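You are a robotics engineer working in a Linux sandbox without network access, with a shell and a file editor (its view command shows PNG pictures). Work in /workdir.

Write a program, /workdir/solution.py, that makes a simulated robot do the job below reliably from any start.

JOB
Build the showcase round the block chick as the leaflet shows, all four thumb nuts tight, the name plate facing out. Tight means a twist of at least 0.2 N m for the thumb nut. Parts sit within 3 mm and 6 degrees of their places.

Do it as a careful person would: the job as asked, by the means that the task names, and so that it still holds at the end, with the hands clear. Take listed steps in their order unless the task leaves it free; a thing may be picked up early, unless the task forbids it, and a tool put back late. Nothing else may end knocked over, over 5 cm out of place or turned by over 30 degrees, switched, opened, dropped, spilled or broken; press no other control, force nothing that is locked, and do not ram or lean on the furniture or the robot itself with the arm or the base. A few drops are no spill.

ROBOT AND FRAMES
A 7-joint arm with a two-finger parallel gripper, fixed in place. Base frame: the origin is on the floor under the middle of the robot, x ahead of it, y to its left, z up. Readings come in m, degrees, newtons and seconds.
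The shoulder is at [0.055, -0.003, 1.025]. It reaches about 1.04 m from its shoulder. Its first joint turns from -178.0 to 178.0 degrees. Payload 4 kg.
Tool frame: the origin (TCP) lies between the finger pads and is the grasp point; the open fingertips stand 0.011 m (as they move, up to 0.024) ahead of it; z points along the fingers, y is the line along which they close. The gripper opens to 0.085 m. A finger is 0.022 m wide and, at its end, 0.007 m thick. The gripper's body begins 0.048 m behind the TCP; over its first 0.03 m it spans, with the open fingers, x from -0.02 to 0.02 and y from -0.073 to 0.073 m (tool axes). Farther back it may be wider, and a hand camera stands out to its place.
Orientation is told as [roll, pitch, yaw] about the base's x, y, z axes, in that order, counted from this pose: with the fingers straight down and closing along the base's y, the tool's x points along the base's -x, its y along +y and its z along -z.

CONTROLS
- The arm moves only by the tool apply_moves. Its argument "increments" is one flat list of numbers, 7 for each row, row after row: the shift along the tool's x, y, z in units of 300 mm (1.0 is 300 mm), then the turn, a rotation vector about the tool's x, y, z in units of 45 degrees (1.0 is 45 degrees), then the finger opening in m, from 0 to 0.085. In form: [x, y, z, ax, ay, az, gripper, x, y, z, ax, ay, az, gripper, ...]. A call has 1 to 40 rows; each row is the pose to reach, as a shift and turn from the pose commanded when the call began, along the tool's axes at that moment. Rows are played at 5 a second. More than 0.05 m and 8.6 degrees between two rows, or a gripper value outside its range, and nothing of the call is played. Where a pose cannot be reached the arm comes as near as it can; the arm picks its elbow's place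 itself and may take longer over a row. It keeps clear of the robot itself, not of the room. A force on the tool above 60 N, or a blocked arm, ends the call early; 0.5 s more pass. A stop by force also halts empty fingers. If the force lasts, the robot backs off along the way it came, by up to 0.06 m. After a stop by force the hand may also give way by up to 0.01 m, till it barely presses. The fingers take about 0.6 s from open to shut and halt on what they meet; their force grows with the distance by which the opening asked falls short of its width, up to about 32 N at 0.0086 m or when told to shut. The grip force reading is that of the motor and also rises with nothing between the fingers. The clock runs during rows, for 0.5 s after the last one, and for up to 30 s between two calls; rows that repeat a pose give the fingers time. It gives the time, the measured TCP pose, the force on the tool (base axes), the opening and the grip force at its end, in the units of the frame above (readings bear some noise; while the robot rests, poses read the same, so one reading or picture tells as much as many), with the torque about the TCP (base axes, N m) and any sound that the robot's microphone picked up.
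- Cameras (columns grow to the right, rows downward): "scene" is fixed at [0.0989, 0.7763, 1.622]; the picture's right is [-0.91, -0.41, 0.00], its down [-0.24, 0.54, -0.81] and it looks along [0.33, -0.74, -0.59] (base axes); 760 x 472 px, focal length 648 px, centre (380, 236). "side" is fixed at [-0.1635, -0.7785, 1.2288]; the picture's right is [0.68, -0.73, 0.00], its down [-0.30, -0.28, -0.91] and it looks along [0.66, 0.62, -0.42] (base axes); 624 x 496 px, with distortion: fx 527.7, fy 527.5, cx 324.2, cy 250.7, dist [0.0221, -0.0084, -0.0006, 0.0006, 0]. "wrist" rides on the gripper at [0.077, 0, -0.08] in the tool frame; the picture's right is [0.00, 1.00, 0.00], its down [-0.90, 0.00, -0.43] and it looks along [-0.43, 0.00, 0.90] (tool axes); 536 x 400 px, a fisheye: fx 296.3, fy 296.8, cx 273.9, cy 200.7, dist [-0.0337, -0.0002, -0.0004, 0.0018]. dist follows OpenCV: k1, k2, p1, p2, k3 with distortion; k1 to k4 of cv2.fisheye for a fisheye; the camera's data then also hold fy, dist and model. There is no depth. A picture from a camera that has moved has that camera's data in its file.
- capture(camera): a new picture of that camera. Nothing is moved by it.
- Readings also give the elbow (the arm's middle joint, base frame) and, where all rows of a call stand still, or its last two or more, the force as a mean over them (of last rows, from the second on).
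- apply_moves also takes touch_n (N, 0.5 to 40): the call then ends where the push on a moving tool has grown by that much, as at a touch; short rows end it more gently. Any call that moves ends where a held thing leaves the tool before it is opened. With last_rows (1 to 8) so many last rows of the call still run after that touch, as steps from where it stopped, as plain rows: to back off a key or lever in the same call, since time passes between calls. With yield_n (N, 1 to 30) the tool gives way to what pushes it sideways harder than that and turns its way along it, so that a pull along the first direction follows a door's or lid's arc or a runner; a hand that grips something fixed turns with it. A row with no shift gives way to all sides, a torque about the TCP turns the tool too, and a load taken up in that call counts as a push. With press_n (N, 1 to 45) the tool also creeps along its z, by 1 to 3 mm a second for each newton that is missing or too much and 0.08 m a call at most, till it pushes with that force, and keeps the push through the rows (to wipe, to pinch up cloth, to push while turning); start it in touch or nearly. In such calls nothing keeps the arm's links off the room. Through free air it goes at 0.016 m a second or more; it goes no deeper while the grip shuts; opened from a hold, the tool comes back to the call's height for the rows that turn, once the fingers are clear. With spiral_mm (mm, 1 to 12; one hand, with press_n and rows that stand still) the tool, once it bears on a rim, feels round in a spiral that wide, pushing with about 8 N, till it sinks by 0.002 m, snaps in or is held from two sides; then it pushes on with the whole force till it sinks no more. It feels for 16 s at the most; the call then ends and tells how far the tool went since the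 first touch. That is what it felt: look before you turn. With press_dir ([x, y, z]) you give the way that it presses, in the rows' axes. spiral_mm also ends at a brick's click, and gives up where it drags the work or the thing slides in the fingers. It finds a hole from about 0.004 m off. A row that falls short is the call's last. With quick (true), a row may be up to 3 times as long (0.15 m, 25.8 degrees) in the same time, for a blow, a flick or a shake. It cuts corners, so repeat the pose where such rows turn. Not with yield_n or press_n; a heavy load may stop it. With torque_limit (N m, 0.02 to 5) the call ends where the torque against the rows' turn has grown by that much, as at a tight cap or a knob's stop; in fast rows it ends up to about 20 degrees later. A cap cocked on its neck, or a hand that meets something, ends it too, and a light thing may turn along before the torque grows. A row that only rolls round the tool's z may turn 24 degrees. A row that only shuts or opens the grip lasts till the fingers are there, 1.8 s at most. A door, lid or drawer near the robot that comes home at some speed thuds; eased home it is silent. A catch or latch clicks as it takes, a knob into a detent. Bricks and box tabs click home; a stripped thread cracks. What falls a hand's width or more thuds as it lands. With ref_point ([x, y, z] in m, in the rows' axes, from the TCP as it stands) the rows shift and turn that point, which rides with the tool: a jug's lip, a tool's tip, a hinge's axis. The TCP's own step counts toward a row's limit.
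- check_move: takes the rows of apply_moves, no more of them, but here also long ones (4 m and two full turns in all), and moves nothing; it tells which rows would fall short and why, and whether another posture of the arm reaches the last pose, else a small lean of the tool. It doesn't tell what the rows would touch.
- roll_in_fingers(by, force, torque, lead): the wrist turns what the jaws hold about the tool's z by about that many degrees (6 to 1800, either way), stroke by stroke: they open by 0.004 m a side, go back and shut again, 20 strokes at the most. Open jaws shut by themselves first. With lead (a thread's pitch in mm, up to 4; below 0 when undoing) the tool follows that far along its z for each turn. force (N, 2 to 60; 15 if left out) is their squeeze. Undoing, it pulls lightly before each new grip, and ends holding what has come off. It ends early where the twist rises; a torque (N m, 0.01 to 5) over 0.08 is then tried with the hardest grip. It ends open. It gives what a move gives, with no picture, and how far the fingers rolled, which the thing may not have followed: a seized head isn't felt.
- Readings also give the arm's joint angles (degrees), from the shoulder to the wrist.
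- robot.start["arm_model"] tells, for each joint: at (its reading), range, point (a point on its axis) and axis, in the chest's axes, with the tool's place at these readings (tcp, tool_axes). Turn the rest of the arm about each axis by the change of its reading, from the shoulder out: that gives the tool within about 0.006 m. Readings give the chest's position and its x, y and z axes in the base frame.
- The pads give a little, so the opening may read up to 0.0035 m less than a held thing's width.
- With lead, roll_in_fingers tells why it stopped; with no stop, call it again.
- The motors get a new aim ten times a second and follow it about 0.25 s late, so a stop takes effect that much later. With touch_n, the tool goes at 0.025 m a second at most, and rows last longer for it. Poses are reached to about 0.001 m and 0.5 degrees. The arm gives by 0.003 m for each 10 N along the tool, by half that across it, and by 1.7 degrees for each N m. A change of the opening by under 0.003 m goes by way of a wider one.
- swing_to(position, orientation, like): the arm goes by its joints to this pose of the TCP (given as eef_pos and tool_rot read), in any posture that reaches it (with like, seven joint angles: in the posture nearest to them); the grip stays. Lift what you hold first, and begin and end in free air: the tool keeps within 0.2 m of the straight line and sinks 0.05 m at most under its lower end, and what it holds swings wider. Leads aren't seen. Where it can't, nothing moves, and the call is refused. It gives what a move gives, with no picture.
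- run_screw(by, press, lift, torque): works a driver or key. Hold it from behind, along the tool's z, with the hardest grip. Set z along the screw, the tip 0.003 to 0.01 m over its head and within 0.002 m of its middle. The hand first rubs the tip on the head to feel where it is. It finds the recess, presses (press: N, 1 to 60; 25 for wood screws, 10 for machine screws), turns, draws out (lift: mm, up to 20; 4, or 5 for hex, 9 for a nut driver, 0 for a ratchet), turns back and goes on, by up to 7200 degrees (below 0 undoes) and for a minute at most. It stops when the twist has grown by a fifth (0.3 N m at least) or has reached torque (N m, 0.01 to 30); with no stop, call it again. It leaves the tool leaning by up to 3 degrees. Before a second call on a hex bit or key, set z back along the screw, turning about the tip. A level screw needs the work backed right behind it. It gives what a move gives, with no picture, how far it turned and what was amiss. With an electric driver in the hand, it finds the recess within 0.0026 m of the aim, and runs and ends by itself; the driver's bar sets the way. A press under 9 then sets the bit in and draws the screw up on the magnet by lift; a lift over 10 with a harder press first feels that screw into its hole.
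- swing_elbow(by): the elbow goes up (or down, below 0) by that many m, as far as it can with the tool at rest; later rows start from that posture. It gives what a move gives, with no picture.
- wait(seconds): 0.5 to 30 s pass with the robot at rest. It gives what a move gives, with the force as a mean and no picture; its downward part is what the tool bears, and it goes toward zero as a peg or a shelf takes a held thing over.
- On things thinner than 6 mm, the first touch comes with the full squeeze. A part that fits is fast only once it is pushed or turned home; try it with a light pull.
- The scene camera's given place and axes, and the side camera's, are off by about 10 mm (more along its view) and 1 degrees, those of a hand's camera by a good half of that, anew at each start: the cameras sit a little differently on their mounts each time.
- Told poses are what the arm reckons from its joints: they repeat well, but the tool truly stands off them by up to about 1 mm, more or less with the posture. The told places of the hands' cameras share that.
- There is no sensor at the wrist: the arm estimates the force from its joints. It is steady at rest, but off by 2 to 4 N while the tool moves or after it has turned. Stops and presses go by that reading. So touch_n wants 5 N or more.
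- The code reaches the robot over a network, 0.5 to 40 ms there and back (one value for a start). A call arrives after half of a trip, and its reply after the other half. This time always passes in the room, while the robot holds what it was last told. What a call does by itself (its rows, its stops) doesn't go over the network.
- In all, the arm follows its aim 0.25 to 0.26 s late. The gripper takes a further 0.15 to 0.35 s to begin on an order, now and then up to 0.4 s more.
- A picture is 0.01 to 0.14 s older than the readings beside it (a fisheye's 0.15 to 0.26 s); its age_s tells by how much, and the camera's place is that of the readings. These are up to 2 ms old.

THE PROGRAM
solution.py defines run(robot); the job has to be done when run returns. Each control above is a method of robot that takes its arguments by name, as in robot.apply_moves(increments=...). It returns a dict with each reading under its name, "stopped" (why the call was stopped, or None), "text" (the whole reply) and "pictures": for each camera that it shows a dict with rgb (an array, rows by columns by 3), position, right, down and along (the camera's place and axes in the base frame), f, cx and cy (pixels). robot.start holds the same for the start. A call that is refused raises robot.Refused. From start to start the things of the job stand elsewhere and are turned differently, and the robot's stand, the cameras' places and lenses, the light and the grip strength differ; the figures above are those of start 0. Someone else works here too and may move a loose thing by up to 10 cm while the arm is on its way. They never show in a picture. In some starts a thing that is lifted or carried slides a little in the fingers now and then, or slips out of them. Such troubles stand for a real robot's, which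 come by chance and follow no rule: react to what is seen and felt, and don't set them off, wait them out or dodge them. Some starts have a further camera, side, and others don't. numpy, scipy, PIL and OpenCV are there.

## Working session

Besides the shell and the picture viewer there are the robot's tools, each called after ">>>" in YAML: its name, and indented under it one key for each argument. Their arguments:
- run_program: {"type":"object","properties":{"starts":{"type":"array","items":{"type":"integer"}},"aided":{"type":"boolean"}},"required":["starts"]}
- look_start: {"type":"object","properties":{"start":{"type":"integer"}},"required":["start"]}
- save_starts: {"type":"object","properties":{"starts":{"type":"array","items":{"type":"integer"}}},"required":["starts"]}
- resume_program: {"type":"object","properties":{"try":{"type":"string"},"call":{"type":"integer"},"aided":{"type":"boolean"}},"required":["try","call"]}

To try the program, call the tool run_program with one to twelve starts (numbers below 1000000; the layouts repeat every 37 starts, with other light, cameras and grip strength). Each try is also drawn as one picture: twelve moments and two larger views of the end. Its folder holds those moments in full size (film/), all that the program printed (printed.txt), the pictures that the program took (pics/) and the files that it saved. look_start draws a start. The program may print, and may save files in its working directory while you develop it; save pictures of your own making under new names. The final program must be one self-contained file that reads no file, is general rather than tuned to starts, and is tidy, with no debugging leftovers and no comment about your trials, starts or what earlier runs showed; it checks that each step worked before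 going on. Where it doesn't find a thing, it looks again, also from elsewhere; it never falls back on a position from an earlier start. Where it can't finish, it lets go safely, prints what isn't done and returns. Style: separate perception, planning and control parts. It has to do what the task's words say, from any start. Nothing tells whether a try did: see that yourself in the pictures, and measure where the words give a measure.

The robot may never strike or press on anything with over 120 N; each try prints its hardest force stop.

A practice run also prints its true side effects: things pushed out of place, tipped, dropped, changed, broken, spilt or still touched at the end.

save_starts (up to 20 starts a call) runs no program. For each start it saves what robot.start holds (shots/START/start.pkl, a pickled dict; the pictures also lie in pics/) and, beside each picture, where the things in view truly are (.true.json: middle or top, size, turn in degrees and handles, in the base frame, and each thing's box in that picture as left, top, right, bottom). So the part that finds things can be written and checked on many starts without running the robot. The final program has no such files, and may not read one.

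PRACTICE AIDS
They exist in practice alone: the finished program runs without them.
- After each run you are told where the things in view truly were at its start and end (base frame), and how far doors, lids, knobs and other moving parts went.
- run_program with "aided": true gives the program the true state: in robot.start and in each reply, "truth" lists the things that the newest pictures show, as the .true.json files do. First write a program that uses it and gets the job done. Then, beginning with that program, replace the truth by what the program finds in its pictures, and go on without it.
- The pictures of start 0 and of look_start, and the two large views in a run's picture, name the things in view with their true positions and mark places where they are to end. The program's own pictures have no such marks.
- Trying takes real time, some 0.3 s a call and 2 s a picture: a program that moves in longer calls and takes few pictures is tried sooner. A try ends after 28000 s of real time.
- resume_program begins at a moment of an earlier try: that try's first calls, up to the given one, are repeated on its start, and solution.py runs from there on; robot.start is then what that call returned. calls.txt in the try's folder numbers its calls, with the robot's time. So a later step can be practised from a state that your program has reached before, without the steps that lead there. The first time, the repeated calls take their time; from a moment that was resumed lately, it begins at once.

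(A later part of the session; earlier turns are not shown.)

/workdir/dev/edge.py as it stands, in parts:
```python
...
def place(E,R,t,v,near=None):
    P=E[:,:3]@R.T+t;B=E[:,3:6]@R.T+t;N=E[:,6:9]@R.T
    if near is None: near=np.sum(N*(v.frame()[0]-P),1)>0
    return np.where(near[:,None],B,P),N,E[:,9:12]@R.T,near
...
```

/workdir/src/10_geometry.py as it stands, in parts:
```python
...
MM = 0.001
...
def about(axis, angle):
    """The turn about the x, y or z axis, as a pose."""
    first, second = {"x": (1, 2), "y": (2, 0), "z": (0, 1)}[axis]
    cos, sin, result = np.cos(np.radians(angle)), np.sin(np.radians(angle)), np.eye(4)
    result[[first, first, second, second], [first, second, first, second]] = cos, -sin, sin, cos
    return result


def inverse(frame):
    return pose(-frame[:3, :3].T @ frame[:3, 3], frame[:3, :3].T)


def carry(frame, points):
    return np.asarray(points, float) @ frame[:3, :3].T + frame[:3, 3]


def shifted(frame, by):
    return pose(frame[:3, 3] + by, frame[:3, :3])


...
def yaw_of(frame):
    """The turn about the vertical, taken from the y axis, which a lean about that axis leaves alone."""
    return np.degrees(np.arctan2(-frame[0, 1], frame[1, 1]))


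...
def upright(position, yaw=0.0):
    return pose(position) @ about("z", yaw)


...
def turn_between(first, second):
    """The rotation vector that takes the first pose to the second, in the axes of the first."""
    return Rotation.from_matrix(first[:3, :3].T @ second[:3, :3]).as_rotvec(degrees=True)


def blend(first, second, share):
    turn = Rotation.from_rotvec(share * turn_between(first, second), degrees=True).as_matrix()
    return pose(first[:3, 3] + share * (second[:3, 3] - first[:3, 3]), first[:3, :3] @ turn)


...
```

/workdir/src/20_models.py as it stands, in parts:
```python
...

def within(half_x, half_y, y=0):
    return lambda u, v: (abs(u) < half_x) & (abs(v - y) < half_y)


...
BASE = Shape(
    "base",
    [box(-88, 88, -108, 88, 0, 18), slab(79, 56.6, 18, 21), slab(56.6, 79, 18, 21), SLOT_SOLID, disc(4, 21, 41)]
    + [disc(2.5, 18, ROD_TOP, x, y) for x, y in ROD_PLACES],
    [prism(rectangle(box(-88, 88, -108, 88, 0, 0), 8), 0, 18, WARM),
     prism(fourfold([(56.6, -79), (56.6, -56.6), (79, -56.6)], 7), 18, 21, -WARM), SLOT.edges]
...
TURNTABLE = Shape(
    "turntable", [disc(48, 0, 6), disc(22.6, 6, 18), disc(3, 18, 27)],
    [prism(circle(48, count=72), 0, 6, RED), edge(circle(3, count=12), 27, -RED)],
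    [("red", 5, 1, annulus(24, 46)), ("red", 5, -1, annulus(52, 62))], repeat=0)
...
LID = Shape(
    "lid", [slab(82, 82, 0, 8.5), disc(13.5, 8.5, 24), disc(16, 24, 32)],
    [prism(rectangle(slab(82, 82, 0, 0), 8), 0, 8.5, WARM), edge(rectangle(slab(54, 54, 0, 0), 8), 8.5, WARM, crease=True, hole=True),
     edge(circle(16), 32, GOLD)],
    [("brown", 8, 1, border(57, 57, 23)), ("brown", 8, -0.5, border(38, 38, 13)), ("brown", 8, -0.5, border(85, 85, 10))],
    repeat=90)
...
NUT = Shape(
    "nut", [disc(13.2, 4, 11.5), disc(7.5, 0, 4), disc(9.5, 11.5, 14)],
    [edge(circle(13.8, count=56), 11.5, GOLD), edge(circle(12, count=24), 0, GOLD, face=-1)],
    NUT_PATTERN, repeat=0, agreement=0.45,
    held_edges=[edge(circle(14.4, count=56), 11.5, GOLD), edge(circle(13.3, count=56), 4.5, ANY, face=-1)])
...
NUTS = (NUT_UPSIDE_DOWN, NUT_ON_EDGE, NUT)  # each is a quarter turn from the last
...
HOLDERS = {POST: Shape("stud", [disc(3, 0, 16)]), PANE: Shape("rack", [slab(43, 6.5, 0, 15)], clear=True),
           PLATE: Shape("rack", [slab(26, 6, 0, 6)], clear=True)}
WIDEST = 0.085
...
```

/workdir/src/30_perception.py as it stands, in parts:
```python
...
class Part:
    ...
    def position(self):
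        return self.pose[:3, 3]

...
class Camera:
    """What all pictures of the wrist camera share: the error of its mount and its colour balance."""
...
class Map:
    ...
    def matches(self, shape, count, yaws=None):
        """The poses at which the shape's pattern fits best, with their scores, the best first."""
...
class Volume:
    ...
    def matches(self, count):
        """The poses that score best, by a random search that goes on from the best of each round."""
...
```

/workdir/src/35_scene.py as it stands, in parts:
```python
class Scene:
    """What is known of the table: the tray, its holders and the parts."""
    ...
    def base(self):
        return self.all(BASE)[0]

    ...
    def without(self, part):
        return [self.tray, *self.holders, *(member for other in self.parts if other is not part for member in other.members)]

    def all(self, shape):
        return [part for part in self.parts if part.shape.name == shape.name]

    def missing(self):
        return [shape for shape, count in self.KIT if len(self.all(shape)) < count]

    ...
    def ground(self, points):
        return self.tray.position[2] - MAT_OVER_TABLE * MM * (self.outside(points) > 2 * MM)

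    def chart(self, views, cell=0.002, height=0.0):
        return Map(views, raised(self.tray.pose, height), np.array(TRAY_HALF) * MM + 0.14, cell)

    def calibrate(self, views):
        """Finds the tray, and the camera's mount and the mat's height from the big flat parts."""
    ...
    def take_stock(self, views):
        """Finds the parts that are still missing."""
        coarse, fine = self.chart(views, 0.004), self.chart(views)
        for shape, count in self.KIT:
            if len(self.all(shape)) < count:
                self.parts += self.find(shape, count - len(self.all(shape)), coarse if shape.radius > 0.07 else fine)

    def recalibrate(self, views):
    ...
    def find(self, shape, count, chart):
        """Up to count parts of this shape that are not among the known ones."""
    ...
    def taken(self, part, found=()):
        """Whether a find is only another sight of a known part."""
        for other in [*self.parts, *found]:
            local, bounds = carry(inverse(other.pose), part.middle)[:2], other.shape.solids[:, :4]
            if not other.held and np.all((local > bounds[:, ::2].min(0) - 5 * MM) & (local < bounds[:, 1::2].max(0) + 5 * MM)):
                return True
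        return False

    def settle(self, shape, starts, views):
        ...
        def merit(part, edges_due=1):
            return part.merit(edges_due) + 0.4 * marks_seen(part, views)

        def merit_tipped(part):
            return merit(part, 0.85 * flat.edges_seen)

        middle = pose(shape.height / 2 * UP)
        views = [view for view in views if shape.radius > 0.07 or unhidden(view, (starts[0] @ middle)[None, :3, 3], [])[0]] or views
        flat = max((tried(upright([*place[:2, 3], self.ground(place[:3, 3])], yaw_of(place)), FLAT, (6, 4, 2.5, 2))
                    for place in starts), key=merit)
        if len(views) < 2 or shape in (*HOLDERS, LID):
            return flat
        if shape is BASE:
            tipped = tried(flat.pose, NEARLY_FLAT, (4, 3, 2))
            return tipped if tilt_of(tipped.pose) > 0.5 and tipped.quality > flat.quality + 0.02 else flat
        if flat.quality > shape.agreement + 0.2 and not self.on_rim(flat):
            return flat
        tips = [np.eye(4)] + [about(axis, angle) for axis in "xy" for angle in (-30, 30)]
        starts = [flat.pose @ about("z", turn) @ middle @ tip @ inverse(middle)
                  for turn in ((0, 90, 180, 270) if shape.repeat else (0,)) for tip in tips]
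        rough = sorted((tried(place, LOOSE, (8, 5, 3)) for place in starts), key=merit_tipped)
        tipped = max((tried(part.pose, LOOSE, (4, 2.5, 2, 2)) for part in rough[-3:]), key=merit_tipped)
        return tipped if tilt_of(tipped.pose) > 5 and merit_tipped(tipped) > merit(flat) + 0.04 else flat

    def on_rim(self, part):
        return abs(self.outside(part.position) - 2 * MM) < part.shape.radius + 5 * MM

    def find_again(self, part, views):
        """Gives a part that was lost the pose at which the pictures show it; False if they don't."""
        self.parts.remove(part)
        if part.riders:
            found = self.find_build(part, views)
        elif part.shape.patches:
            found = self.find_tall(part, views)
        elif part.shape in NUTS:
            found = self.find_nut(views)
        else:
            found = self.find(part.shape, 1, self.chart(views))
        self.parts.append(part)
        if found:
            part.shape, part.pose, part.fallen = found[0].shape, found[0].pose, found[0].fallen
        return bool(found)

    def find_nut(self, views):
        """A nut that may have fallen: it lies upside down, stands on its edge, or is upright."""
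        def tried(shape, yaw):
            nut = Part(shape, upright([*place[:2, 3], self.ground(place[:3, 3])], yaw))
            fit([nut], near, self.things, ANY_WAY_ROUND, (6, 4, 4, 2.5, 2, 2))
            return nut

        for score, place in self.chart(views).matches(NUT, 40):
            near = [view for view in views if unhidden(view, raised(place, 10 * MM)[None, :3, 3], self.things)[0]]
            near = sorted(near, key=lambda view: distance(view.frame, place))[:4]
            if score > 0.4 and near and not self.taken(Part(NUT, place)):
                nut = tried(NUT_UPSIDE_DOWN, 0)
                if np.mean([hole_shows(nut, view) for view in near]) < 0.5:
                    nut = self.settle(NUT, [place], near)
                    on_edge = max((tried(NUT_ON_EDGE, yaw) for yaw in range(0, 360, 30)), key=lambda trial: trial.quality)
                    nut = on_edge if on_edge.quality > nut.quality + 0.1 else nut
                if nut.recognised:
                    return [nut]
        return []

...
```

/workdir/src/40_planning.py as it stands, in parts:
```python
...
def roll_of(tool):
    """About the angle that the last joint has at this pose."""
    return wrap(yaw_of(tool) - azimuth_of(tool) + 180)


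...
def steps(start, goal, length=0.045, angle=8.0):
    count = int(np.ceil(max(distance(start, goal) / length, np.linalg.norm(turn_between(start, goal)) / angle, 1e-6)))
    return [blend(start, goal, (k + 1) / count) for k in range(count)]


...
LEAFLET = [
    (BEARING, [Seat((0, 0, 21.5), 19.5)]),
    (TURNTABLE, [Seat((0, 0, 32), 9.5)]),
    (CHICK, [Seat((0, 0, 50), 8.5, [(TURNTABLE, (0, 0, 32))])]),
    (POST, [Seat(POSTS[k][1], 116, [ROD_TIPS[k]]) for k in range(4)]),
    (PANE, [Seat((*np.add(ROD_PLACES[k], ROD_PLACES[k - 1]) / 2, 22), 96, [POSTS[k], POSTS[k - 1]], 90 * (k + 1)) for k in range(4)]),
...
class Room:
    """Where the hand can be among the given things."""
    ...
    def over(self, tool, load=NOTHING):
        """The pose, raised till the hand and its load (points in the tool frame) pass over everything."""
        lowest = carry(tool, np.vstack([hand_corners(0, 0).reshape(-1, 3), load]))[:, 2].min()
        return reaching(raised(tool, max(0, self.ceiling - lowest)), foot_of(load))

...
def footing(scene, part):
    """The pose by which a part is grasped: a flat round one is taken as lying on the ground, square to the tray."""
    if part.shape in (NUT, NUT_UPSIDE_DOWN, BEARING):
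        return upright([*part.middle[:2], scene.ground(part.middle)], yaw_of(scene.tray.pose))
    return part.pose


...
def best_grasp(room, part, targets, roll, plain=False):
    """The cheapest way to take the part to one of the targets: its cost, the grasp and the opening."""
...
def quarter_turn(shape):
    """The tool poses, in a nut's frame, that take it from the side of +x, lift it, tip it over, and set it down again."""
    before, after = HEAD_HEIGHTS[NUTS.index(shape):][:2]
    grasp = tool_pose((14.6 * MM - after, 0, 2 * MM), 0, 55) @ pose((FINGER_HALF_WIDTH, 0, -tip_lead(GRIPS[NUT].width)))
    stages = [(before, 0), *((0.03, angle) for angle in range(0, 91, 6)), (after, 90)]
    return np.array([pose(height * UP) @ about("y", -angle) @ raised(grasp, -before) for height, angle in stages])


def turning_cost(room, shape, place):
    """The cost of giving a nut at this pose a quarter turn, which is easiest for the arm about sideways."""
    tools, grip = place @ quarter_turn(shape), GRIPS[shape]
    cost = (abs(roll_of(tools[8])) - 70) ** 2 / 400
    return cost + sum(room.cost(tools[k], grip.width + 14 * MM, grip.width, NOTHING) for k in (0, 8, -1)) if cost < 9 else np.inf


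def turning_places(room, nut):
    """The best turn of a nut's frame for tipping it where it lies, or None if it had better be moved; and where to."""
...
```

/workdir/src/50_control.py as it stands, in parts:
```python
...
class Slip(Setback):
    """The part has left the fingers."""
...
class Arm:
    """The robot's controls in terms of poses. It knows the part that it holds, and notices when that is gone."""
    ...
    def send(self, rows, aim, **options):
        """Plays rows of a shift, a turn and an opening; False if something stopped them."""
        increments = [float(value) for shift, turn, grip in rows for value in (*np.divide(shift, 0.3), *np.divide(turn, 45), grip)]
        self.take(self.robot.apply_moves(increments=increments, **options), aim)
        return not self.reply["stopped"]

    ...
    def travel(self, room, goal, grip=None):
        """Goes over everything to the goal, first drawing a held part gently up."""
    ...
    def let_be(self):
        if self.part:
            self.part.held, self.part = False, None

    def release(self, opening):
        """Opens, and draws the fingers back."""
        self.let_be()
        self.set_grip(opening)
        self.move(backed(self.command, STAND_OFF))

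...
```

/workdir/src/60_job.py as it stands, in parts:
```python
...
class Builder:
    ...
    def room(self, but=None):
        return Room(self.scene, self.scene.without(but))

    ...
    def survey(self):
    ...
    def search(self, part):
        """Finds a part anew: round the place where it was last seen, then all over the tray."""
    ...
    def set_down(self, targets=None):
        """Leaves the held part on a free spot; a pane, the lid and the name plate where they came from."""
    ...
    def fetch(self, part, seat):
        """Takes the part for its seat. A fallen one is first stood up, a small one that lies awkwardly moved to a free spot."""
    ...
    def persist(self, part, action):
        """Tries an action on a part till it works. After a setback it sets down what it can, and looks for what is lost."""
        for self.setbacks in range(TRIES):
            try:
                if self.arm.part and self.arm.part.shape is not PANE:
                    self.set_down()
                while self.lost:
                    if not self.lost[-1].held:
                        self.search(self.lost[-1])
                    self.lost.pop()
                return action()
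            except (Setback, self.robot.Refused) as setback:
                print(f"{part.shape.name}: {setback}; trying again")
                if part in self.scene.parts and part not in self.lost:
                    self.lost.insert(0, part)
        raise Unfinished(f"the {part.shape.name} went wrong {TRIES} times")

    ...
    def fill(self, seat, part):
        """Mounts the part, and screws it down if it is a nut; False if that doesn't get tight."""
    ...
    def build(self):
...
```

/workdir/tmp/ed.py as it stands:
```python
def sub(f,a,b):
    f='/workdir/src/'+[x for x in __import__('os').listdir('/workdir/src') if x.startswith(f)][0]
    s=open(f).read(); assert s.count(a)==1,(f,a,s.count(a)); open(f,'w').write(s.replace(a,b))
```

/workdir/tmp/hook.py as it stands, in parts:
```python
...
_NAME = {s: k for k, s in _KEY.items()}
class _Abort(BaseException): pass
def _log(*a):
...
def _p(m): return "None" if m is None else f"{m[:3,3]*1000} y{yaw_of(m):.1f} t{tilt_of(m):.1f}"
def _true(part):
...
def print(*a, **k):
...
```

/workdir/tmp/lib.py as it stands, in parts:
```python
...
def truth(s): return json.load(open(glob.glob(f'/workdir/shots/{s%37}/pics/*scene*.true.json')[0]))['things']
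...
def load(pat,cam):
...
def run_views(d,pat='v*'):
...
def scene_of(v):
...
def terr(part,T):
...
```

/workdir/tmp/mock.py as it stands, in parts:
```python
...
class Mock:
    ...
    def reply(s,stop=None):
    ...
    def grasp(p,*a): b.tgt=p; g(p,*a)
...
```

View /workdir/tmp/m.png

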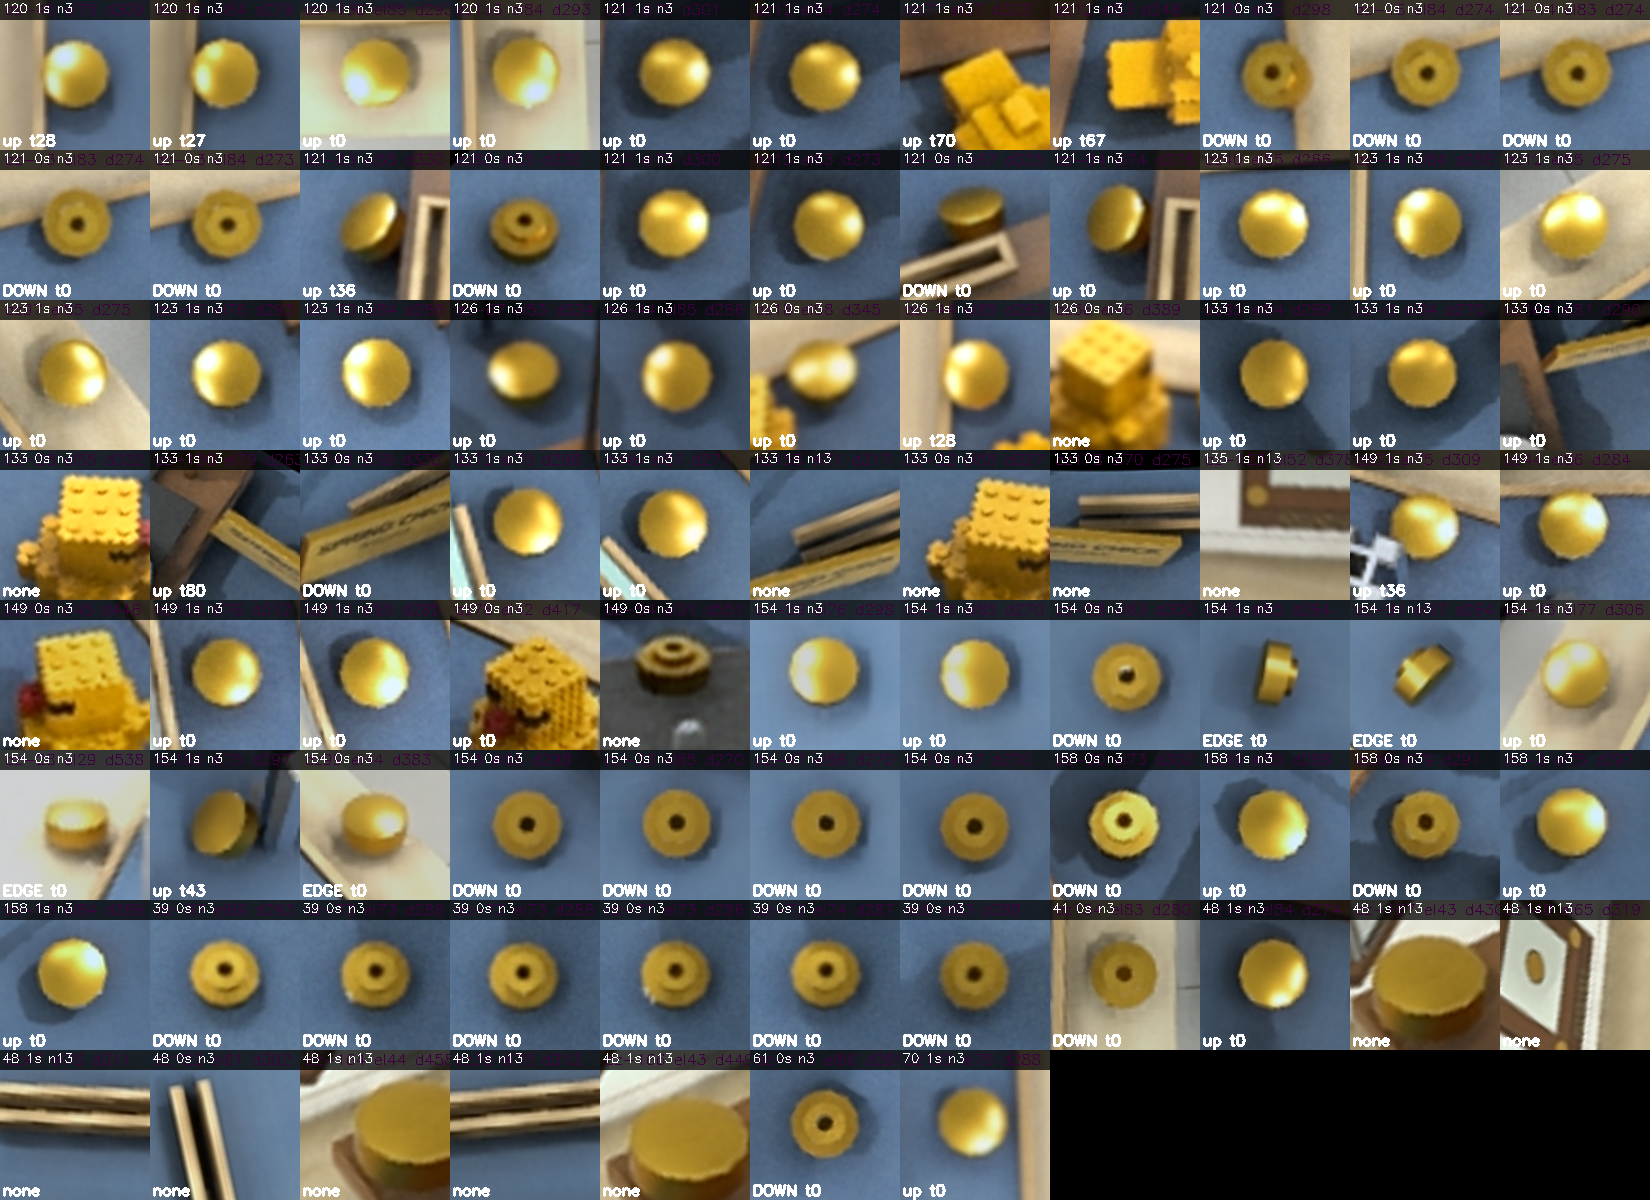

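```bash
cd /workdir; ls runs | cut -c1-3 | sort | uniq -c | tr '\n' ' '; echo; for d in runs/01[4-9]_*; do echo -n "${d:5}: "; grep -h "PRINT" $d/log.txt 2>/dev/null | sed 's/.*PRINT //; s/; trying again//' | cut -c1-44 | uniq -c | awk '{$1=$1};1' | tr '\n' '|' | cut -c1-420; echo; done
```

```text
      1 003       1 004       1 005       1 006       1 007       8 008       1 009       4 010       4 011       2 012       4 013       4 014       4 015       8 016       2 017      10 018      12 019       1 020       1 021       1 022       1 023      12 028 
014_start0: 3 nut: it has slid in the fingers|1 nut: its seat isn't where it was|

014_start13: 1 nut: its seat isn't where it was|1 nut: the fingers didn't shut on it|2 nut: its seat isn't where it was|

014_start2: 1 nut: it has slid in the fingers|2 nut: its seat isn't where it was|1 nut: the hand was stopped on its way|

014_start36: 1 nut: it has slid in the fingers|1 nut: its seat isn't where it was|1 nut: it has slid in the fingers|1 nut: its seat isn't where it was|

015_start0: 1 pane: it has slid in the fingers|1 pane: it slipped out of the fingers|1 Stopped: the pane can't be found.|1 Not in place or not tight: pane, pane, pane,|

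015_start13: 1 The showcase is built.|

015_start20: 1 bearing: it slipped out of the fingers|1 chick: it slipped out of the fingers|1 post: it has slid in the fingers|1 post: it slipped out of the fingers|1 Stopped: the post can't be found.|1 Not in place or not tight: post, post, post,|

015_start8: 1 The showcase is built.|

016_start0: 1 Not in place or not tight: bearing, turntabl|

016_start1: 1 Not in place or not tight: bearing, turntabl|

016_start2: 1 Not in place or not tight: bearing, turntabl|

016_start3: 1 Not in place or not tight: bearing, turntabl|

016_start4: 1 Not in place or not tight: bearing, turntabl|

016_start5: 1 Not in place or not tight: bearing, turntabl|

016_start7: 1 Not in place or not tight: bearing, turntabl|

016_start8: 1 post: it isn't in its place|1 Stopped: the post can't be found.|1 Not in place or not tight: bearing, turntabl|

017_start37: 1 post: it found no way there; nothing moved|1 post: the fingers didn't shut on it|1 post: it lies where the fingers can't get at|5 post: it found no way there; nothing moved|1 Stopped: the post went wrong 8 times.|1 Not in place or not tight: bearing, turntabl|

017_start7: 6 pane: it doesn't go into the rack|2 pane: it isn't where it was|1 pane: it has slid in the fingers|1 Not in place or not tight: bearing, turntabl|

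018_start1: 7 post: the arm doesn't get there|

018_start10: 1 Not in place or not tight: bearing, turntabl|

018_start12: 1 pane: it isn't where it was|1 Not in place or not tight: bearing, turntabl|

018_start16: 1 Not in place or not tight: bearing, turntabl|

018_start17: 1 Not in place or not tight: bearing, turntabl|

018_start18: 1 pane: it isn't where it was|1 Not in place or not tight: bearing, turntabl|

018_start19: 1 Not in place or not tight: bearing, turntabl|

018_start21: 1 pane: it has slid in the fingers|1 Not in place or not tight: bearing, turntabl|

018_start6: 1 post: it has slid in the fingers|1 pane: the arm doesn't get there|1 Not in place or not tight: bearing, turntabl|

018_start9: 1 post: it has slid in the fingers|1 post: it isn't in its place|6 post: it lies where the fingers can't get at|1 Stopped: the post went wrong 8 times.|1 Not in place or not tight: bearing, turntabl|

019_start38: 1 The showcase is built.|

019_start39: 1 nut: it slipped out of the fingers|5 nut: it has slid in the fingers|1 Not in place or not tight: nut.|

019_start41: 1 nut: it slipped out of the fingers|1 Stopped: a nut isn't on its rod.|1 Not in place or not tight: nut, nut, nut, nu|

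019_start42: 1 The showcase is built.|

019_start48: 1 nut: it isn't where it was|1 nut: it slipped out of the fingers|7 nut: the fingers didn't shut on it|1 Stopped: the nut went wrong 8 times.|1 Not in place or not tight: nut, nut, nut, nu|

019_start51: 1 The showcase is built.|

019_start52: 1 The showcase is built.|

019_start57: 1 The showcase is built.|

019_start61: 1 post: it slipped out of the fingers|1 nut: it slipped out of the fingers|1 Stopped: a nut isn't on its rod.|1 Not in place or not tight: nut, nut, nut, nu|

019_start62: 
019_start66: 1 Stopped: -5.037020918038043 is not a number|1 Not in place or not tight: bearing, turntabl|

019_start70: 2 pane: it slipped out of the fingers|1 pane: it isn't where it was|1 nut: it slipped out of the fingers|1 The showcase is built.|
```

```bash
cd /workdir; for k in chick "name plate" bearing turntable; do grep -h -A12 "DROP $k" runs/028_*/log.txt | grep -E "(DROP|LANDED) $k" | sed -E 's/^ *[0-9.]+ c[0-9]+ //' | paste - - | sed -E 's/ +/ /g' | cut -c1-150; done; grep -h -B3 "slipped out\|has slid" runs/01[59]_*/log.txt | cut -c1-210 | grep -v "^--" | grep -E "GRASP|PRINT|> apply|hand" | head -50
```

```text
DROP chick 11 [572.1 369.3 898.9] y3.4 t0.1	LANDED chick [0.571, 0.372, 0.798] 3.0 tilt 0 z 48
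DROP chick 10 [ 509.1 -115.6 899.9] y15.0 t0.1	LANDED chick [0.513, -0.149, 0.773] 22.0 tilt 90 z 22
DROP chick 3 [700.4 219.3 770.7] y133.4 t0.3	LANDED chick [0.697, 0.216, 0.776] 133.0 tilt 0 z 28
DROP chick 10 [467.8 189.1 900.1] y-77.6 t8.7	LANDED chick [0.472, 0.186, 0.776] -82.0 tilt 0 z 28
DROP chick 5 [ 448.8 -308.6 820.6] y147.2 t0.1	LANDED chick [0.446, -0.31, 0.776] 147.0 tilt 0 z 26
DROP chick 11 [457.3 329.5 898.3] y-162.7 t0.2	LANDED chick [0.458, 0.325, 0.798] -169.0 tilt 0 z 48
DROP chick 2 [643.1 100.3 764.8] y115.3 t0.0	LANDED chick [0.64, 0.099, 0.776] 114.0 tilt 0 z 26
DROP chick 11 [609. 331.9 897. ] y-35.7 t0.1	LANDED chick [0.621, 0.328, 0.798] -32.0 tilt 0 z 50
DROP chick 12 [512.8 -47.3 899.8] y16.6 t0.1	LANDED chick [0.512, -0.044, 0.798] 10.0 tilt 0 z 48
DROP name plate 4 [706.9 331.6 780.6] y-45.1 t0.2	LANDED name plate [0.707, 0.332, 0.763] -45.0 tilt 0 z 13
DROP name plate 5 [ 585.1 -165.1 820.1] y-90.2 t0.0	LANDED name plate [0.585, -0.165, 0.763] -90.0 tilt 0 z 12
DROP name plate 11 [618.4 342.9 897.2] y-45.2 t0.2	LANDED name plate [0.616, 0.343, 0.785] -45.0 tilt 0 z 37
DROP name plate 11 [616.3 270.2 897.1] y-45.3 t0.2	LANDED name plate [0.627, 0.259, 0.785] -41.0 tilt 0 z 37
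DROP name plate 9 [ 566. -275.9 899.1] y-90.5 t0.1	LANDED name plate [0.566, -0.291, 0.772] -91.0 tilt 15 z 22
DROP name plate 7 [601. 296.2 898.6] y-45.5 t0.2	LANDED name plate [0.602, 0.296, 0.763] -44.0 tilt 0 z 13
DROP name plate 4 [742.7 295.6 780. ] y-45.5 t0.0	LANDED name plate [0.743, 0.296, 0.763] -45.0 tilt 0 z 13
DROP name plate 11 [617.6 341.4 895.8] y-45.5 t0.4	LANDED name plate [0.623, 0.371, 0.773] -77.0 tilt 90 z 25
DROP name plate 11 [528.5 -43.9 899. ] y-90.7 t0.1	LANDED name plate [0.553, -0.043, 0.773] -113.0 tilt 90 z 23
DROP bearing 14 [472.5 -50.5 898.4] y-90.0 t0.4	LANDED bearing [0.472, -0.05, 0.776] -50.0 tilt 0 z 25
DROP bearing 13 [593.3 298.7 898.6] y-45.3 t0.1	LANDED bearing [0.593, 0.298, 0.776] -82.0 tilt 0 z 28
DROP bearing 5 [552. 86.6 817.9] y-45.2 t0.0	LANDED bearing [0.554, 0.087, 0.754] -11.0 tilt 0 z 6
DROP bearing 10 [ 524. -227.7 899. ] y-90.3 t0.1	LANDED bearing [0.524, -0.227, 0.776] 112.0 tilt 0 z 26
DROP bearing 7 [462.9 103.9 898.8] y-45.3 t0.1	LANDED bearing [0.463, 0.104, 0.754] -135.0 tilt 0 z 4
DROP turntable 3 [676. 75.2 771.7] y-45.0 t0.1	LANDED turntable [0.674, 0.076, 0.762] -45.0 tilt 0 z 12
DROP turntable 15 [488.6 -77. 899.2] y-90.3 t0.2	LANDED turntable [0.496, -0.09, 0.787] -110.0 tilt 24 z 36
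DROP turntable 8 [710. 38.7 898.4] y-45.2 t0.3	LANDED turntable [0.71, 0.039, 0.762] -45.0 tilt 0 z 14
DROP turntable 2 [723.2 -55.3 762.8] y-45.0 t0.2	LANDED turntable [0.725, -0.055, 0.762] 138.0 tilt 0 z 14
DROP turntable 8 [ 373.4 -460.5 899.5] y-90.4 t0.1	LANDED turntable [0.373, -0.461, 0.762] -154.0 tilt 0 z 12
DROP turntable 15 [469.7 291.6 898.7] y-45.0 t0.0	LANDED turntable [0.532, 0.28, 0.775] -95.0 tilt 16 z 25
DROP turntable 12 [662.2 166.9 899.9] y-45.0 t0.4	LANDED turntable [0.661, 0.166, 0.767] 78.0 tilt 6 z 17
DROP turntable 8 [709.4 37.6 897.3] y-44.8 t0.0	LANDED turntable [0.711, 0.038, 0.762] -45.0 tilt 0 z 14
DROP turntable 4 [ 379.9 -323.4 780.2] y-89.9 t0.1	LANDED turntable [0.381, -0.324, 0.762] -92.0 tilt 0 z 12
 289.0 c180   v51 hand pane q0.96/46 n5 tool d[-2.  -0.1 -2.2] r[-0.   1.8  0. ] ERR[-0.2  3.4 15.9] dy-0.0 TILT2
 289.0 c180 PRINT pane: it has slid in the fingers; trying again
 367.1 c232    > apply 20 {} [480.5 -73.6 993.8] [-0.2  0.  49.2] F [-1.3 -0.8 -1.4] Tz -0.06 o0.0 g25.5 J7 -108 row 15: the held thing left the tool; the commanded pose is  ['heard: thud'] 
 370.5 c232 PRINT pane: it slipped out of the fingers; trying again
  72.9 c40    > apply 15 {} [495.9 124.9 923.9] [   0.    -0.1 -141.7] F [-0.5  1.9 -0.7] Tz -0.19 o0.0 g22.3 J7 14 row 11: the held thing left the tool; the commanded pose is   
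  75.6 c40 PRINT bearing: it slipped out of the fingers; trying again
 129.5 c76    > apply 13 {} [560.4 188.5 959.6] [   0.     0.5 -135.3] F [-1.   1.7 -2. ] Tz -0.08 o0.0 g24.8 J7 18 row 9: the held thing left the tool; the commanded pose is n  
 131.8 c76 PRINT chick: it slipped out of the fingers; trying again
 193.2 c117   v38 hand post q0.86/78 n90 tool d[ 0.4  0.3 17.1] r[ 0.3 -0.1  0.3] ERR[ 0.4 -0.6  1. ] dy-0.0 TILT1
 193.2 c117 PRINT post: it has slid in the fingers; trying again
 215.2 c134    > apply 16 {} [ 489.6  339.6 1005.3] [ -0.5   0.6 -55. ] F [-4.   5.1 -0.8] Tz -0.19 o0.0 g20.5 J7 73 row 15: the held thing left the tool; the commanded pose is  ['heard: thud'] 
 218.6 c134 PRINT post: it slipped out of the fingers; trying again
 703.0 c282    > apply 17 {} [ 392.2 -339.5  878.5] [ 0.2  0.5 15.5] F [-1.1 -0.6 -0.8] Tz 0.05 o0.0 g28.5 J [ 49  96 -33  61 -90] e1.35 row 16: the held thing left the tool; the commanded pose is  ['heard: thu
 706.7 c282 PRINT nut: it slipped out of the fingers; trying again
 727.5 c296   v78 hand nut q0.69/32 n1 tool d[2.8 0.1 0.6] r[ 0.1 -0.2 -0. ] 
 727.5 c296 PRINT nut: it has slid in the fingers; trying again
 764.6 c319    > apply 4 {} [ 439.3 -177.6  909.9] [  0.3  -0.8 -43.7] F [ 1.4 -1.5  1.4] Tz 0.09 o26.2 g40.1 J [-18 104   9  52 153] e1.41   
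 768.6 c322   v85 hand nut q0.90/31 n1 tool d[0.2 0.1 0.4] r[ 0.1 -0.2  0. ] 
 768.6 c322 PRINT nut: it has slid in the fingers; trying again
 800.7 c341   v91 hand nut q0.77/31 n1 tool d[2.7 0.2 0.5] r[ 0.1 -0.2  0. ] 
 800.7 c341 PRINT nut: it has slid in the fingers; trying again
 833.4 c360   v97 hand nut q0.77/31 n1 tool d[2.4 0.1 0.6] r[ 0.1 -0.2  0. ] 
 833.4 c360 PRINT nut: it has slid in the fingers; trying again
 865.2 c379   v103 hand nut q0.76/34 n1 tool d[2.7 0.1 0.6] r[ 0.1 -0.2  0. ] 
 865.2 c379 PRINT nut: it has slid in the fingers; trying again
 803.6 c280    > apply 28 {} [202.9 289.6 941.9] [   0.     0.3 -132.4] F [ 0.7  0.9 -1.3] Tz -0.28 o0.0 g15.8 J [-13 117   3  53 -19] e1.44 row 11: the held thing left the tool; the commanded pose is   
 806.3 c280 PRINT nut: it slipped out of the fingers; trying again
 800.0 c307    > apply 26 {} [113.4 371.4 942.2] [   0.2    0.4 -119. ] F [ 2.3 -0.6  0.4] Tz -0.16 o0.0 g17.0 J [-19 108   7  56 -28] e1.43 row 11: the held thing left the tool; the commanded pose is  ['heard:
 802.6 c307 PRINT nut: it slipped out of the fingers; trying again
 260.2 c156    > apply 14 {} [357.  473.6 997.5] [   0.1    0.4 -134.7] F [2.8 0.9 0.5] Tz -0.1 o0.0 g15.1 J [15 65 -9 80 -6] e1.36 row 11: the held thing left the tool; the commanded pose is   
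 262.9 c156 PRINT post: it slipped out of the fingers; trying again
 540.5 c303    > apply 26 {} [526.2 263.3 946.2] [ -0.3   0.1 -55. ] F [1.3 0.  0.3] Tz 0.08 o0.0 g18.0 J [-18  75  11  70  87] e1.36 row 19: the held thing left the tool; the commanded pose is   
 544.8 c303 PRINT nut: it slipped out of the fingers; trying again
 270.5 c160    > apply 18 {} [172.9 583.1 992.5] [  0.4   0.1 -45.1] F [-0.7  1.  -1.1] Tz -0.03 o0.0 g31.2 J [ 3 55 -2 83 57] e1.34 row 9: the held thing left the tool; the commanded pose is n  
 272.8 c160 PRINT pane: it slipped out of the fingers; trying again
 288.2 c172    > apply 16 {} [224.9 573.6 993.6] [ -0.6   0.5 135. ] F [ 4.1 -0.4  0.1] Tz 0.04 o0.0 g33.8 J [  43   55  -29   88 -103] e1.31 row 11: the held thing left the tool; the commanded pose is   
 290.9 c172 PRINT pane: it slipped out of the fingers; trying again
 782.8 c336    > apply 29 {} [154.2 535.3 940.3] [  -0.3    0.3 -135. ] F [-0.1  0.4 -0.8] Tz -0.1 o0.0 g33.8 J [  3  75  -2  68 -34] e1.36 row 10: the held thing left the tool; the commanded pose is   
 785.2 c336 PRINT nut: it slipped out of the fingers; trying again
```

```bash
cd /workdir; cat > tmp/ed2.py <<'EOF'
exec(open('tmp/ed.py').read())
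sub('35','''    def chart(self, views''','''    def floor(self, point):
        """The height of what a small part rests on at this point: the build or the ground."""
        tops = [thing.position[2] + solid[5] for base in self.all(BASE) for thing in base.members for solid in thing.shape.solids
                if min(solid[1:4:2] - solid[0:4:2]) > 0.04 and covers(solid, carry(inverse(thing.pose), point))]
        return max(tops, default=self.ground(point))

    def chart(self, views''')
sub('35','''        """Whether a find is only another sight of a known part."""
        for other in [*self.parts, *found]:
            local, bounds = carry(inverse(other.pose), part.middle)[:2], other.shape.solids[:, :4]
            if not other.held and np.all((local > bounds[:, ::2].min(0) - 5 * MM) & (local < bounds[:, 1::2].max(0) + 5 * MM)):
                return True
        return False
''','''        """Whether a find is only another sight of a known part, and doesn't lie on top of it."""
        for other in [*(member for known in self.parts if not known.held for member in known.members), *found]:
            middle, underside = carry(inverse(other.pose), part.middle), part.position[2] - other.position[2]
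            if any(covers(solid, middle, 5 * MM) and (underside < solid[5] - 5 * MM or other.shape not in (BASE, LID, TURNTABLE))
                   for solid in other.shape.solids):
                return True
        return False
''')
sub('20','''def within(half_x''','''def covers(solid, point, margin=0.0):
    """Whether a point lies in the solid's outline, as seen from above."""
    offset = (2 * point[:2] - solid[0:4:2] - solid[1:4:2]) / (solid[1:4:2] - solid[0:4:2] + 2 * margin)
    return np.linalg.norm(offset, 2 if solid[6] else np.inf) < 1


def within(half_x''')
sub('35','''upright([*place[:2, 3], self.ground(place[:3, 3])], yaw_of(place))''','''upright([*place[:2, 3], self.floor(place[:3, 3])], yaw_of(place))''')
sub('35','''upright([*place[:2, 3], self.ground(place[:3, 3])], yaw))''','''upright([*place[:2, 3], self.floor(place[:3, 3])], yaw))''')
sub('40','''scene.ground(part.middle)''','''scene.floor(part.middle)''')
sub('35','''shape in (*HOLDERS, LID):''','''shape in HOLDERS:''')
sub('35','''+ 0.2 and not self.on_rim(flat):''','''+ 0.2 and (shape is LID or not self.on_rim(flat)):''')
sub('35','''[about(axis, angle) for axis in "xy" for angle in (-30, 30)]''','''[about(axis, sign * (30 if shape.radius < 0.04 else 10)) for axis in "xy" for sign in (-1, 1)]''')
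sub('35','''        elif part.shape in NUTS:
            found = self.find_nut(views)
        else:
            found = self.find(part.shape, 1, self.chart(views))
''','''        else:
            found = self.find_small(part.shape, views)
''')
sub('35','''    def find_nut(self, views):
''','''    def find_small(self, shape, views):
        """A part that may have fallen on the ground or on the build."""
        points = [carry(base.pose, (0, y, 0)) for base in self.all(BASE) for y in (-0.1, -0.07, -0.035, 0)]
        for height in sorted({0, *(round(self.floor(point) - self.tray.position[2], 2) for point in points)}):
            chart = self.chart(views, height=height)
            found = self.find_nut(chart) if shape in NUTS else self.find(shape, 1, chart)
            if found:
                return found
        return []

    def find_nut(self, chart):
''')
sub('35','''        for score, place in self.chart(views).matches(NUT, 40):
            near = [view for view in views if''','''        for score, place in chart.matches(NUT, 40):
            near = [view for view in chart.views if''')
EOF
python3 tmp/ed2.py; cat > tmp/x_slip.py <<'EOF'


# ---- experiment: let parts go on the way, like the natural slips
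import random
SETBACKS, LIMIT = 16, 720
_S = {"due": None}
_play = Arm.play
def _splay(self, poses, **o):
    if _S["due"] and self.part and not o and len(poses) > 12:
        k, tilt = _S["due"]; _S["due"] = None; part = self.part
        poses = [p for a, b in zip([self.command, *poses], poses) for p in steps(a, b, 0.049, 8.5)]
        k = min(k, len(poses) - 5)
        if tilt:
            poses = poses[:8] + [poses[7] @ about("y", 8 * j) for j in range(1, 8)]; k = len(poses) - 3
        rows = [(carry(inverse(self.command), p[:3, 3]), turn_between(self.command, p), 0.0 if j < k - 1 else min(WIDEST, self.opening + 0.012)) for j, p in enumerate(poses[:k + 3])]
        before = part.pose; self.let_be(); self.grip = rows[-1][2]; self.send(rows, poses[len(rows) - 1])
        part.pose = blend(before, self.tool @ self.in_hand, 0.25); _log("DROP", part.shape.name, k, _p(self.tool @ self.in_hand))
        raise Slip("forced")
    return _play(self, poses, **o)
Arm.play = _splay
def _dbuild(self):
    self.survey(); sc, arm = self.scene, self.arm
    rnd = random.Random(int(abs(sc.base.position[0] * 1e6)))
    def give_up(part, e):
        _log("RESULT failed", part.shape.name, e); self.lost.clear(); _S["due"] = None
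        if arm.part: arm.release(0.06)
    nuts = sc.all(NUT); rnd.shuffle(nuts); flips = 0
    def shake(part):
        self.fetch(part, LEAFLET[0][1][0])
        if _S["due"]: arm.travel(self.room(part), self.room(part).over(shifted(arm.command, (sc.tray.position - part.position) * (.5, .5, 0)), arm.load) @ about("z", 45))
        self.set_down()
    for n in range(4):
        if arm.reply["time_s"] > 330: break
        part = nuts[n]; _S["due"] = (9, 1)
        try: self.persist(part, lambda: shake(part)); self.search(part); _log("RESULT", _NAME[part.shape], _true(part))
        except (Unfinished, Setback) as e: give_up(part, e); sc.parts.remove(part)
    for shape, seats in LEAFLET[:3]:
        part = sc.all(shape)[0]; _S["due"] = (rnd.randint(7, 15), 0)
        try: self.fill(seats[0], part); _log("RESULT in", shape.name)
        except (Unfinished, Setback) as e: give_up(part, e); break
    part = sc.all(LID)[0]; _S["due"] = (rnd.randint(7, 10), 0)
    def lid():
        self.grasp(part, *best_grasp(self.room(part), part, [(part.pose, 0)], arm.roll)[1:])
        arm.travel(self.room(part), self.room(part).over(shifted(arm.command, (sc.base.position - part.position) * (.6, .6, 0)), arm.load) @ about("z", 45))
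        _log("RESULT lid held"); raise _Abort("end")
    try: self.persist(part, lid)
    except (Unfinished, Setback) as e: give_up(part, e)
Builder.build = _dbuild
EOF
OMP_NUM_THREADS=1 timeout 250 python3 tmp/c2.py 66 148 108 2>&1 | tail -8 | cut -c1-250; cat tmp/c2.py | head -30; cat tmp/mock.py | head -50
```

```text
   0.77 [-0.63 21.79  0.69] [-0.53 25.6   0.69] q0.52 232
   0.73 [ -0.62 -20.2    0.69] [-0.49 -6.65  0.69] q0.61 224
   0.67 [ -0.62 -44.21   0.69] [ -0.5  -43.95   0.69] q0.38 260
   0.67 [-0.63 23.8   0.69] [-0.55 27.    0.69] q0.58 205
   0.66 [ -2.62 -42.2    0.69] [ -0.47 -24.07   0.69] q0.50 242
   0.64 [-0.62 -2.21  0.69] [-0.56  0.61  0.69] q0.79 260
   0.63 [-0.63 45.79  0.69] [-0.66 41.65  0.69] q0.53 224
   0.61 [-0.63 -0.21  0.69] [-0.47  1.12  0.69] q0.74 258
exec(open('tmp/lib.py').read())
for s in map(int,sys.argv[1:]):
    V=run_views(f'028_start{s}','v0[01]*')[:10]; st=pickle.load(open(sorted(glob.glob(f'runs/028_start{s}/v*.pkl'))[-1],'rb'))['state']
    T=truth(s); P=[p for p in trueparts(T) if p.shape is PANE]
    sc=Scene(st['tray']); sc.camera=V[0].camera; ch=sc.chart(V)
    print(s,[n for n,*_ in st['parts']].count('pane'))
    for a,pl in ch.matches(PANE,11):
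        p=sc.settle(PANE,[pl],V); print('   %.2f'%a, terr(Part(PANE,pl),T)[0], terr(p,T)[0], 'q%.2f'%p.quality, p.edges_seen)
exec(open('tmp/t10.py').read().split("if __name__")[0])
class Mock:
    class Refused(Exception): pass
    def __init__(s,n):
        s.start=start(n); s.T=pose(s.start['eef_pos'],Rotation.from_euler('xyz',s.start['tool_rot'],degrees=True).as_matrix())@DOWN
        s.o=0.085; s.t=0; s.roll=roll_of(s.T); s.W={}; s.calls=0; s.pics=0; s.worst=0; s.span=0; s.nut=False
    def reply(s,stop=None):
        return dict(eef_pos=s.T[:3,3].round(4),tool_rot=Rotation.from_matrix((s.T@DOWN)[:3,:3]).as_euler('xyz',degrees=True).round(1),opening=s.o,stopped=stop,**{'joint angles':[0]*6+[s.roll*0.7]})
    def warn(s,k,v): s.W.setdefault(k,v)
    def apply_moves(s,increments,**kw):
        R=np.array(increments).reshape(-1,7); assert 1<=len(R)<=40; T0=s.T; s.calls+=1; s.t+=0.5; sc=s.b.scene; arm=s.b.arm
        tgt=getattr(s.b,'tgt',None); room=Room(sc,[t for t in sc.without(tgt) if not (tgt and tgt.shape is t.shape and distance(t.pose,tgt.pose)<0.012)])
        for r in R:
            T=T0@pose(r[:3]*0.3,Rotation.from_rotvec(r[3:6]*45,degrees=True).as_matrix()); d=distance(T,s.T); tv=turn_between(s.T,T); a=np.linalg.norm(tv)
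            assert d<0.05 and (a<8.6 or (d<1e-9 and abs(tv[2])<24 and np.hypot(*tv[:2])<1e-6)),(d,tv); assert 0<=r[6]<=0.085
            s.t+=max(0.2,a/60,d/0.025 if 'touch_n' in kw else 0); s.roll+=wrap(roll_of(T)-s.roll); s.T=T; s.worst=max(s.worst,abs(s.roll)); abs(s.roll)>185 and s.warn('roll',(s.calls,[f.function for f in __import__('inspect').stack(0)[3:8]],round(s.roll),round(roll_of(T0)),round(tilt_of(T0@DOWN)),T0[:3,3].round(2))); sp=np.linalg.norm(wrist_of(T)); s.span=max(s.span,sp)
            if not in_reach(T) and not 0.728<sp<0.7325: s.warn('reach '+(tgt.shape.name if tgt else ''),round(sp,3))
            w=GRIPS[tgt.shape].width if tgt else 0; o=max(r[6],w); s.t+=0.5*(abs(o-s.o)>1e-3 and d+a==0); s.o=o
            if sc.calibrated and tgt and d>0 and room.crowding(T,round(o,4),round(o,4))==np.inf: s.warn('hit '+tgt.shape.name,(s.calls,(carry(inverse(sc.tray.pose),T[:3,3])*1000).round().tolist()))
        return s.reply()
    def roll_in_fingers(s,**kw): s.t+=28; s.o=0.039; s.T=raised(s.T,-0.0008); return s.reply('the twist')
def go(n):
    m=Mock(n); b=Builder(m); m.b=b; true=truescene(n)
    def look(): m.pics+=1
    b.look=look; sc=b.scene
    def cal(v): sc.tray=true.tray; sc.calibrated=True
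    sc.calibrate=cal; sc.recalibrate=lambda v:0
    def stock(v):
        sc.parts=true.parts
        for k in range(2):
            p=Part(NUT,sc.tray.pose@pose([0.2,-0.08-0.04*k,0])); p.pose=upright(Room(sc,sc.things).free_spots(p)[0],yaw_of(sc.tray.pose)); sc.parts.append(p)
    sc.take_stock=stock; sc.confirm=lambda p,v:True; globals()['see_in_hand']=lambda p,v,t,*a:p.pose; sc.sight=lambda sh,l,v:sc.base.pose@l; sc.find_again=lambda p,v:True
    g=b.grasp
    def grasp(p,*a): b.tgt=p; g(p,*a)
    b.grasp=grasp; globals()['lettering']=lambda *a:1
    t0=time.process_time(); b.build(); b.withdraw()
    print(n,'t',round(m.t),'calls',m.calls,'pics',m.pics,'roll',round(m.worst),'span',round(m.span,4),m.W,flush=True)
for n in [int(a) for a in sys.argv[1:]]: go(n)
```

```bash
cd /workdir; cat > tmp/s5.py <<'EOF'
exec(open('tmp/lib.py').read())
for d in sys.argv[1:]:
    s=int(d.split('start')[1]); V=run_views(d,'v0[01]*')[:10]; cam=Camera()
    for v in V: v.camera=cam
    sc=Scene(V[0].state['tray']); sc.camera=cam; t0=time.time(); sc.calibrate(V); sc.take_stock(V); sc.recalibrate(V)
    T=truth(s); E=[(p.shape.name,np.abs(terr(p,T)[0]).max()) for p in sc.parts if p.shape is not NUT]
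    print(d,sc.calibrated,[x.name for x in sc.missing()],'worst',max(E,key=lambda e:e[1]),'%.0fs'%(time.time()-t0),flush=True)
EOF
cat > tmp/n5.py <<'EOF'
exec(open('tmp/lib.py').read())
rng=np.random.default_rng(1)
for d in sys.argv[1:]:
    f=[f for f in sorted(glob.glob(f'runs/{d}/v*.pkl')) if pickle.load(open(f,'rb'))['state']['filled']>=12][0]
    v=run_views(d,f.split('/')[-1][:4]+'*')[0]; sc=scene_of(v); nut=sc.all(NUT)[0]; nut.held=False; out=[]
    for k in range(6):
        while True:
            p=carry(sc.tray.pose,(rng.uniform(-.42,.42),rng.uniform(-.19,.17),0)); nut.shape=NUTS[k%2]; nut.pose=upright([*p[:2],sc.ground(p)],rng.uniform(0,360))
            room=Room(sc,sc.without(nut))
            if np.linalg.norm(room.points[:,:2]-p[:2],axis=1).min()>0.014: break
        t0=time.time(); turn,place=turning_places(room,nut); dt=time.time()-t0
        c=turning_cost(room,nut.shape,place); g=best_grasp(room,nut,[(place,0)],0)[0]
        out.append('%s c%.1f g%.1f r%d %.0fs'%('here' if turn is not None else 'move',c,g,roll_of(place@quarter_turn(nut.shape)[8]),dt))
    print(d,' | '.join(out),flush=True)
EOF
export OMP_NUM_THREADS=1; (timeout 500 python3 tmp/s5.py 028_start66 028_start148 028_start108 028_start120 028_start154 019_start38 019_start39 019_start48 019_start51 019_start57 > tmp/o1.txt 2>&1 &) ; timeout 500 python3 tmp/n5.py 019_start38 019_start39 019_start41 019_start42 019_start48 019_start51 019_start57 019_start62; sleep 45; cat tmp/o1.txt
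```

```text
019_start38 here c1.1 g0.0 r91 1s | move c0.1 ginf r69 1s | move c0.9 g2.0 r89 1s | move c0.1 ginf r69 1s | move c2.0 g0.1 r68 1s | move c0.8 g0.3 r86 1s
019_start39 move c0.0 g0.2 r70 1s | move c0.0 ginf r72 1s | here c0.0 g0.1 r-70 1s | move c0.0 g0.2 r71 1s | move c0.0 g0.8 r69 1s | move c0.0 g0.4 r71 1s
019_start41 here c0.1 g0.0 r70 1s | move c0.0 g1.0 r67 1s | move c0.0 g0.0 r67 1s | move c0.5 ginf r67 1s | move c0.0 g0.1 r66 1s | move c0.5 g1.6 r67 1s
019_start42 here c0.1 g0.0 r-74 1s | move c0.5 g0.3 r84 1s | move c0.6 g3.2 r85 1s | move c0.5 g7.6 r84 1s | move c0.1 g1.3 r74 1s | move c0.3 g0.4 r80 1s
019_start48 move c0.0 g0.0 r73 1s | move c0.1 g2.3 r-77 1s | move c0.1 g0.0 r75 1s | move c0.0 g0.4 r73 1s | move c0.0 g1.9 r72 1s | move c0.0 g0.7 r73 1s
019_start51 move c0.8 g0.2 r87 1s | move c0.8 g0.3 r87 1s | move c0.0 g1.9 r-67 1s | move c0.0 ginf r-69 1s | move c0.9 g0.0 r88 1s | move c0.7 g0.3 r86 1s
019_start57 move c0.2 g1.0 r65 1s | move c1.0 g1.0 r79 1s | here c0.1 g0.0 r67 1s | move c1.0 g0.4 r79 1s | move c0.1 g0.9 r-67 1s | move c0.1 g2.3 r66 1s
019_start62 move c0.7 g1.1 r87 1s | move c0.1 g1.8 r69 1s | here c1.0 g0.0 r88 1s | move c1.1 g0.5 r90 1s | move c1.1 g1.7 r91 1s | move c0.1 ginf r69 1s
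028_start66 True ['pane'] worst ('post', np.float64(1.6018411817932954)) 16s
028_start148 True [] worst ('turntable', np.float64(0.6686605611312402)) 14s
028_start108 True [] worst ('turntable', np.float64(1.8899711553506116)) 15s
028_start120 True [] worst ('bearing', np.float64(437.44066607854313)) 16s
028_start154 True [] worst ('pane', np.float64(1.5335528817290722)) 13s
```

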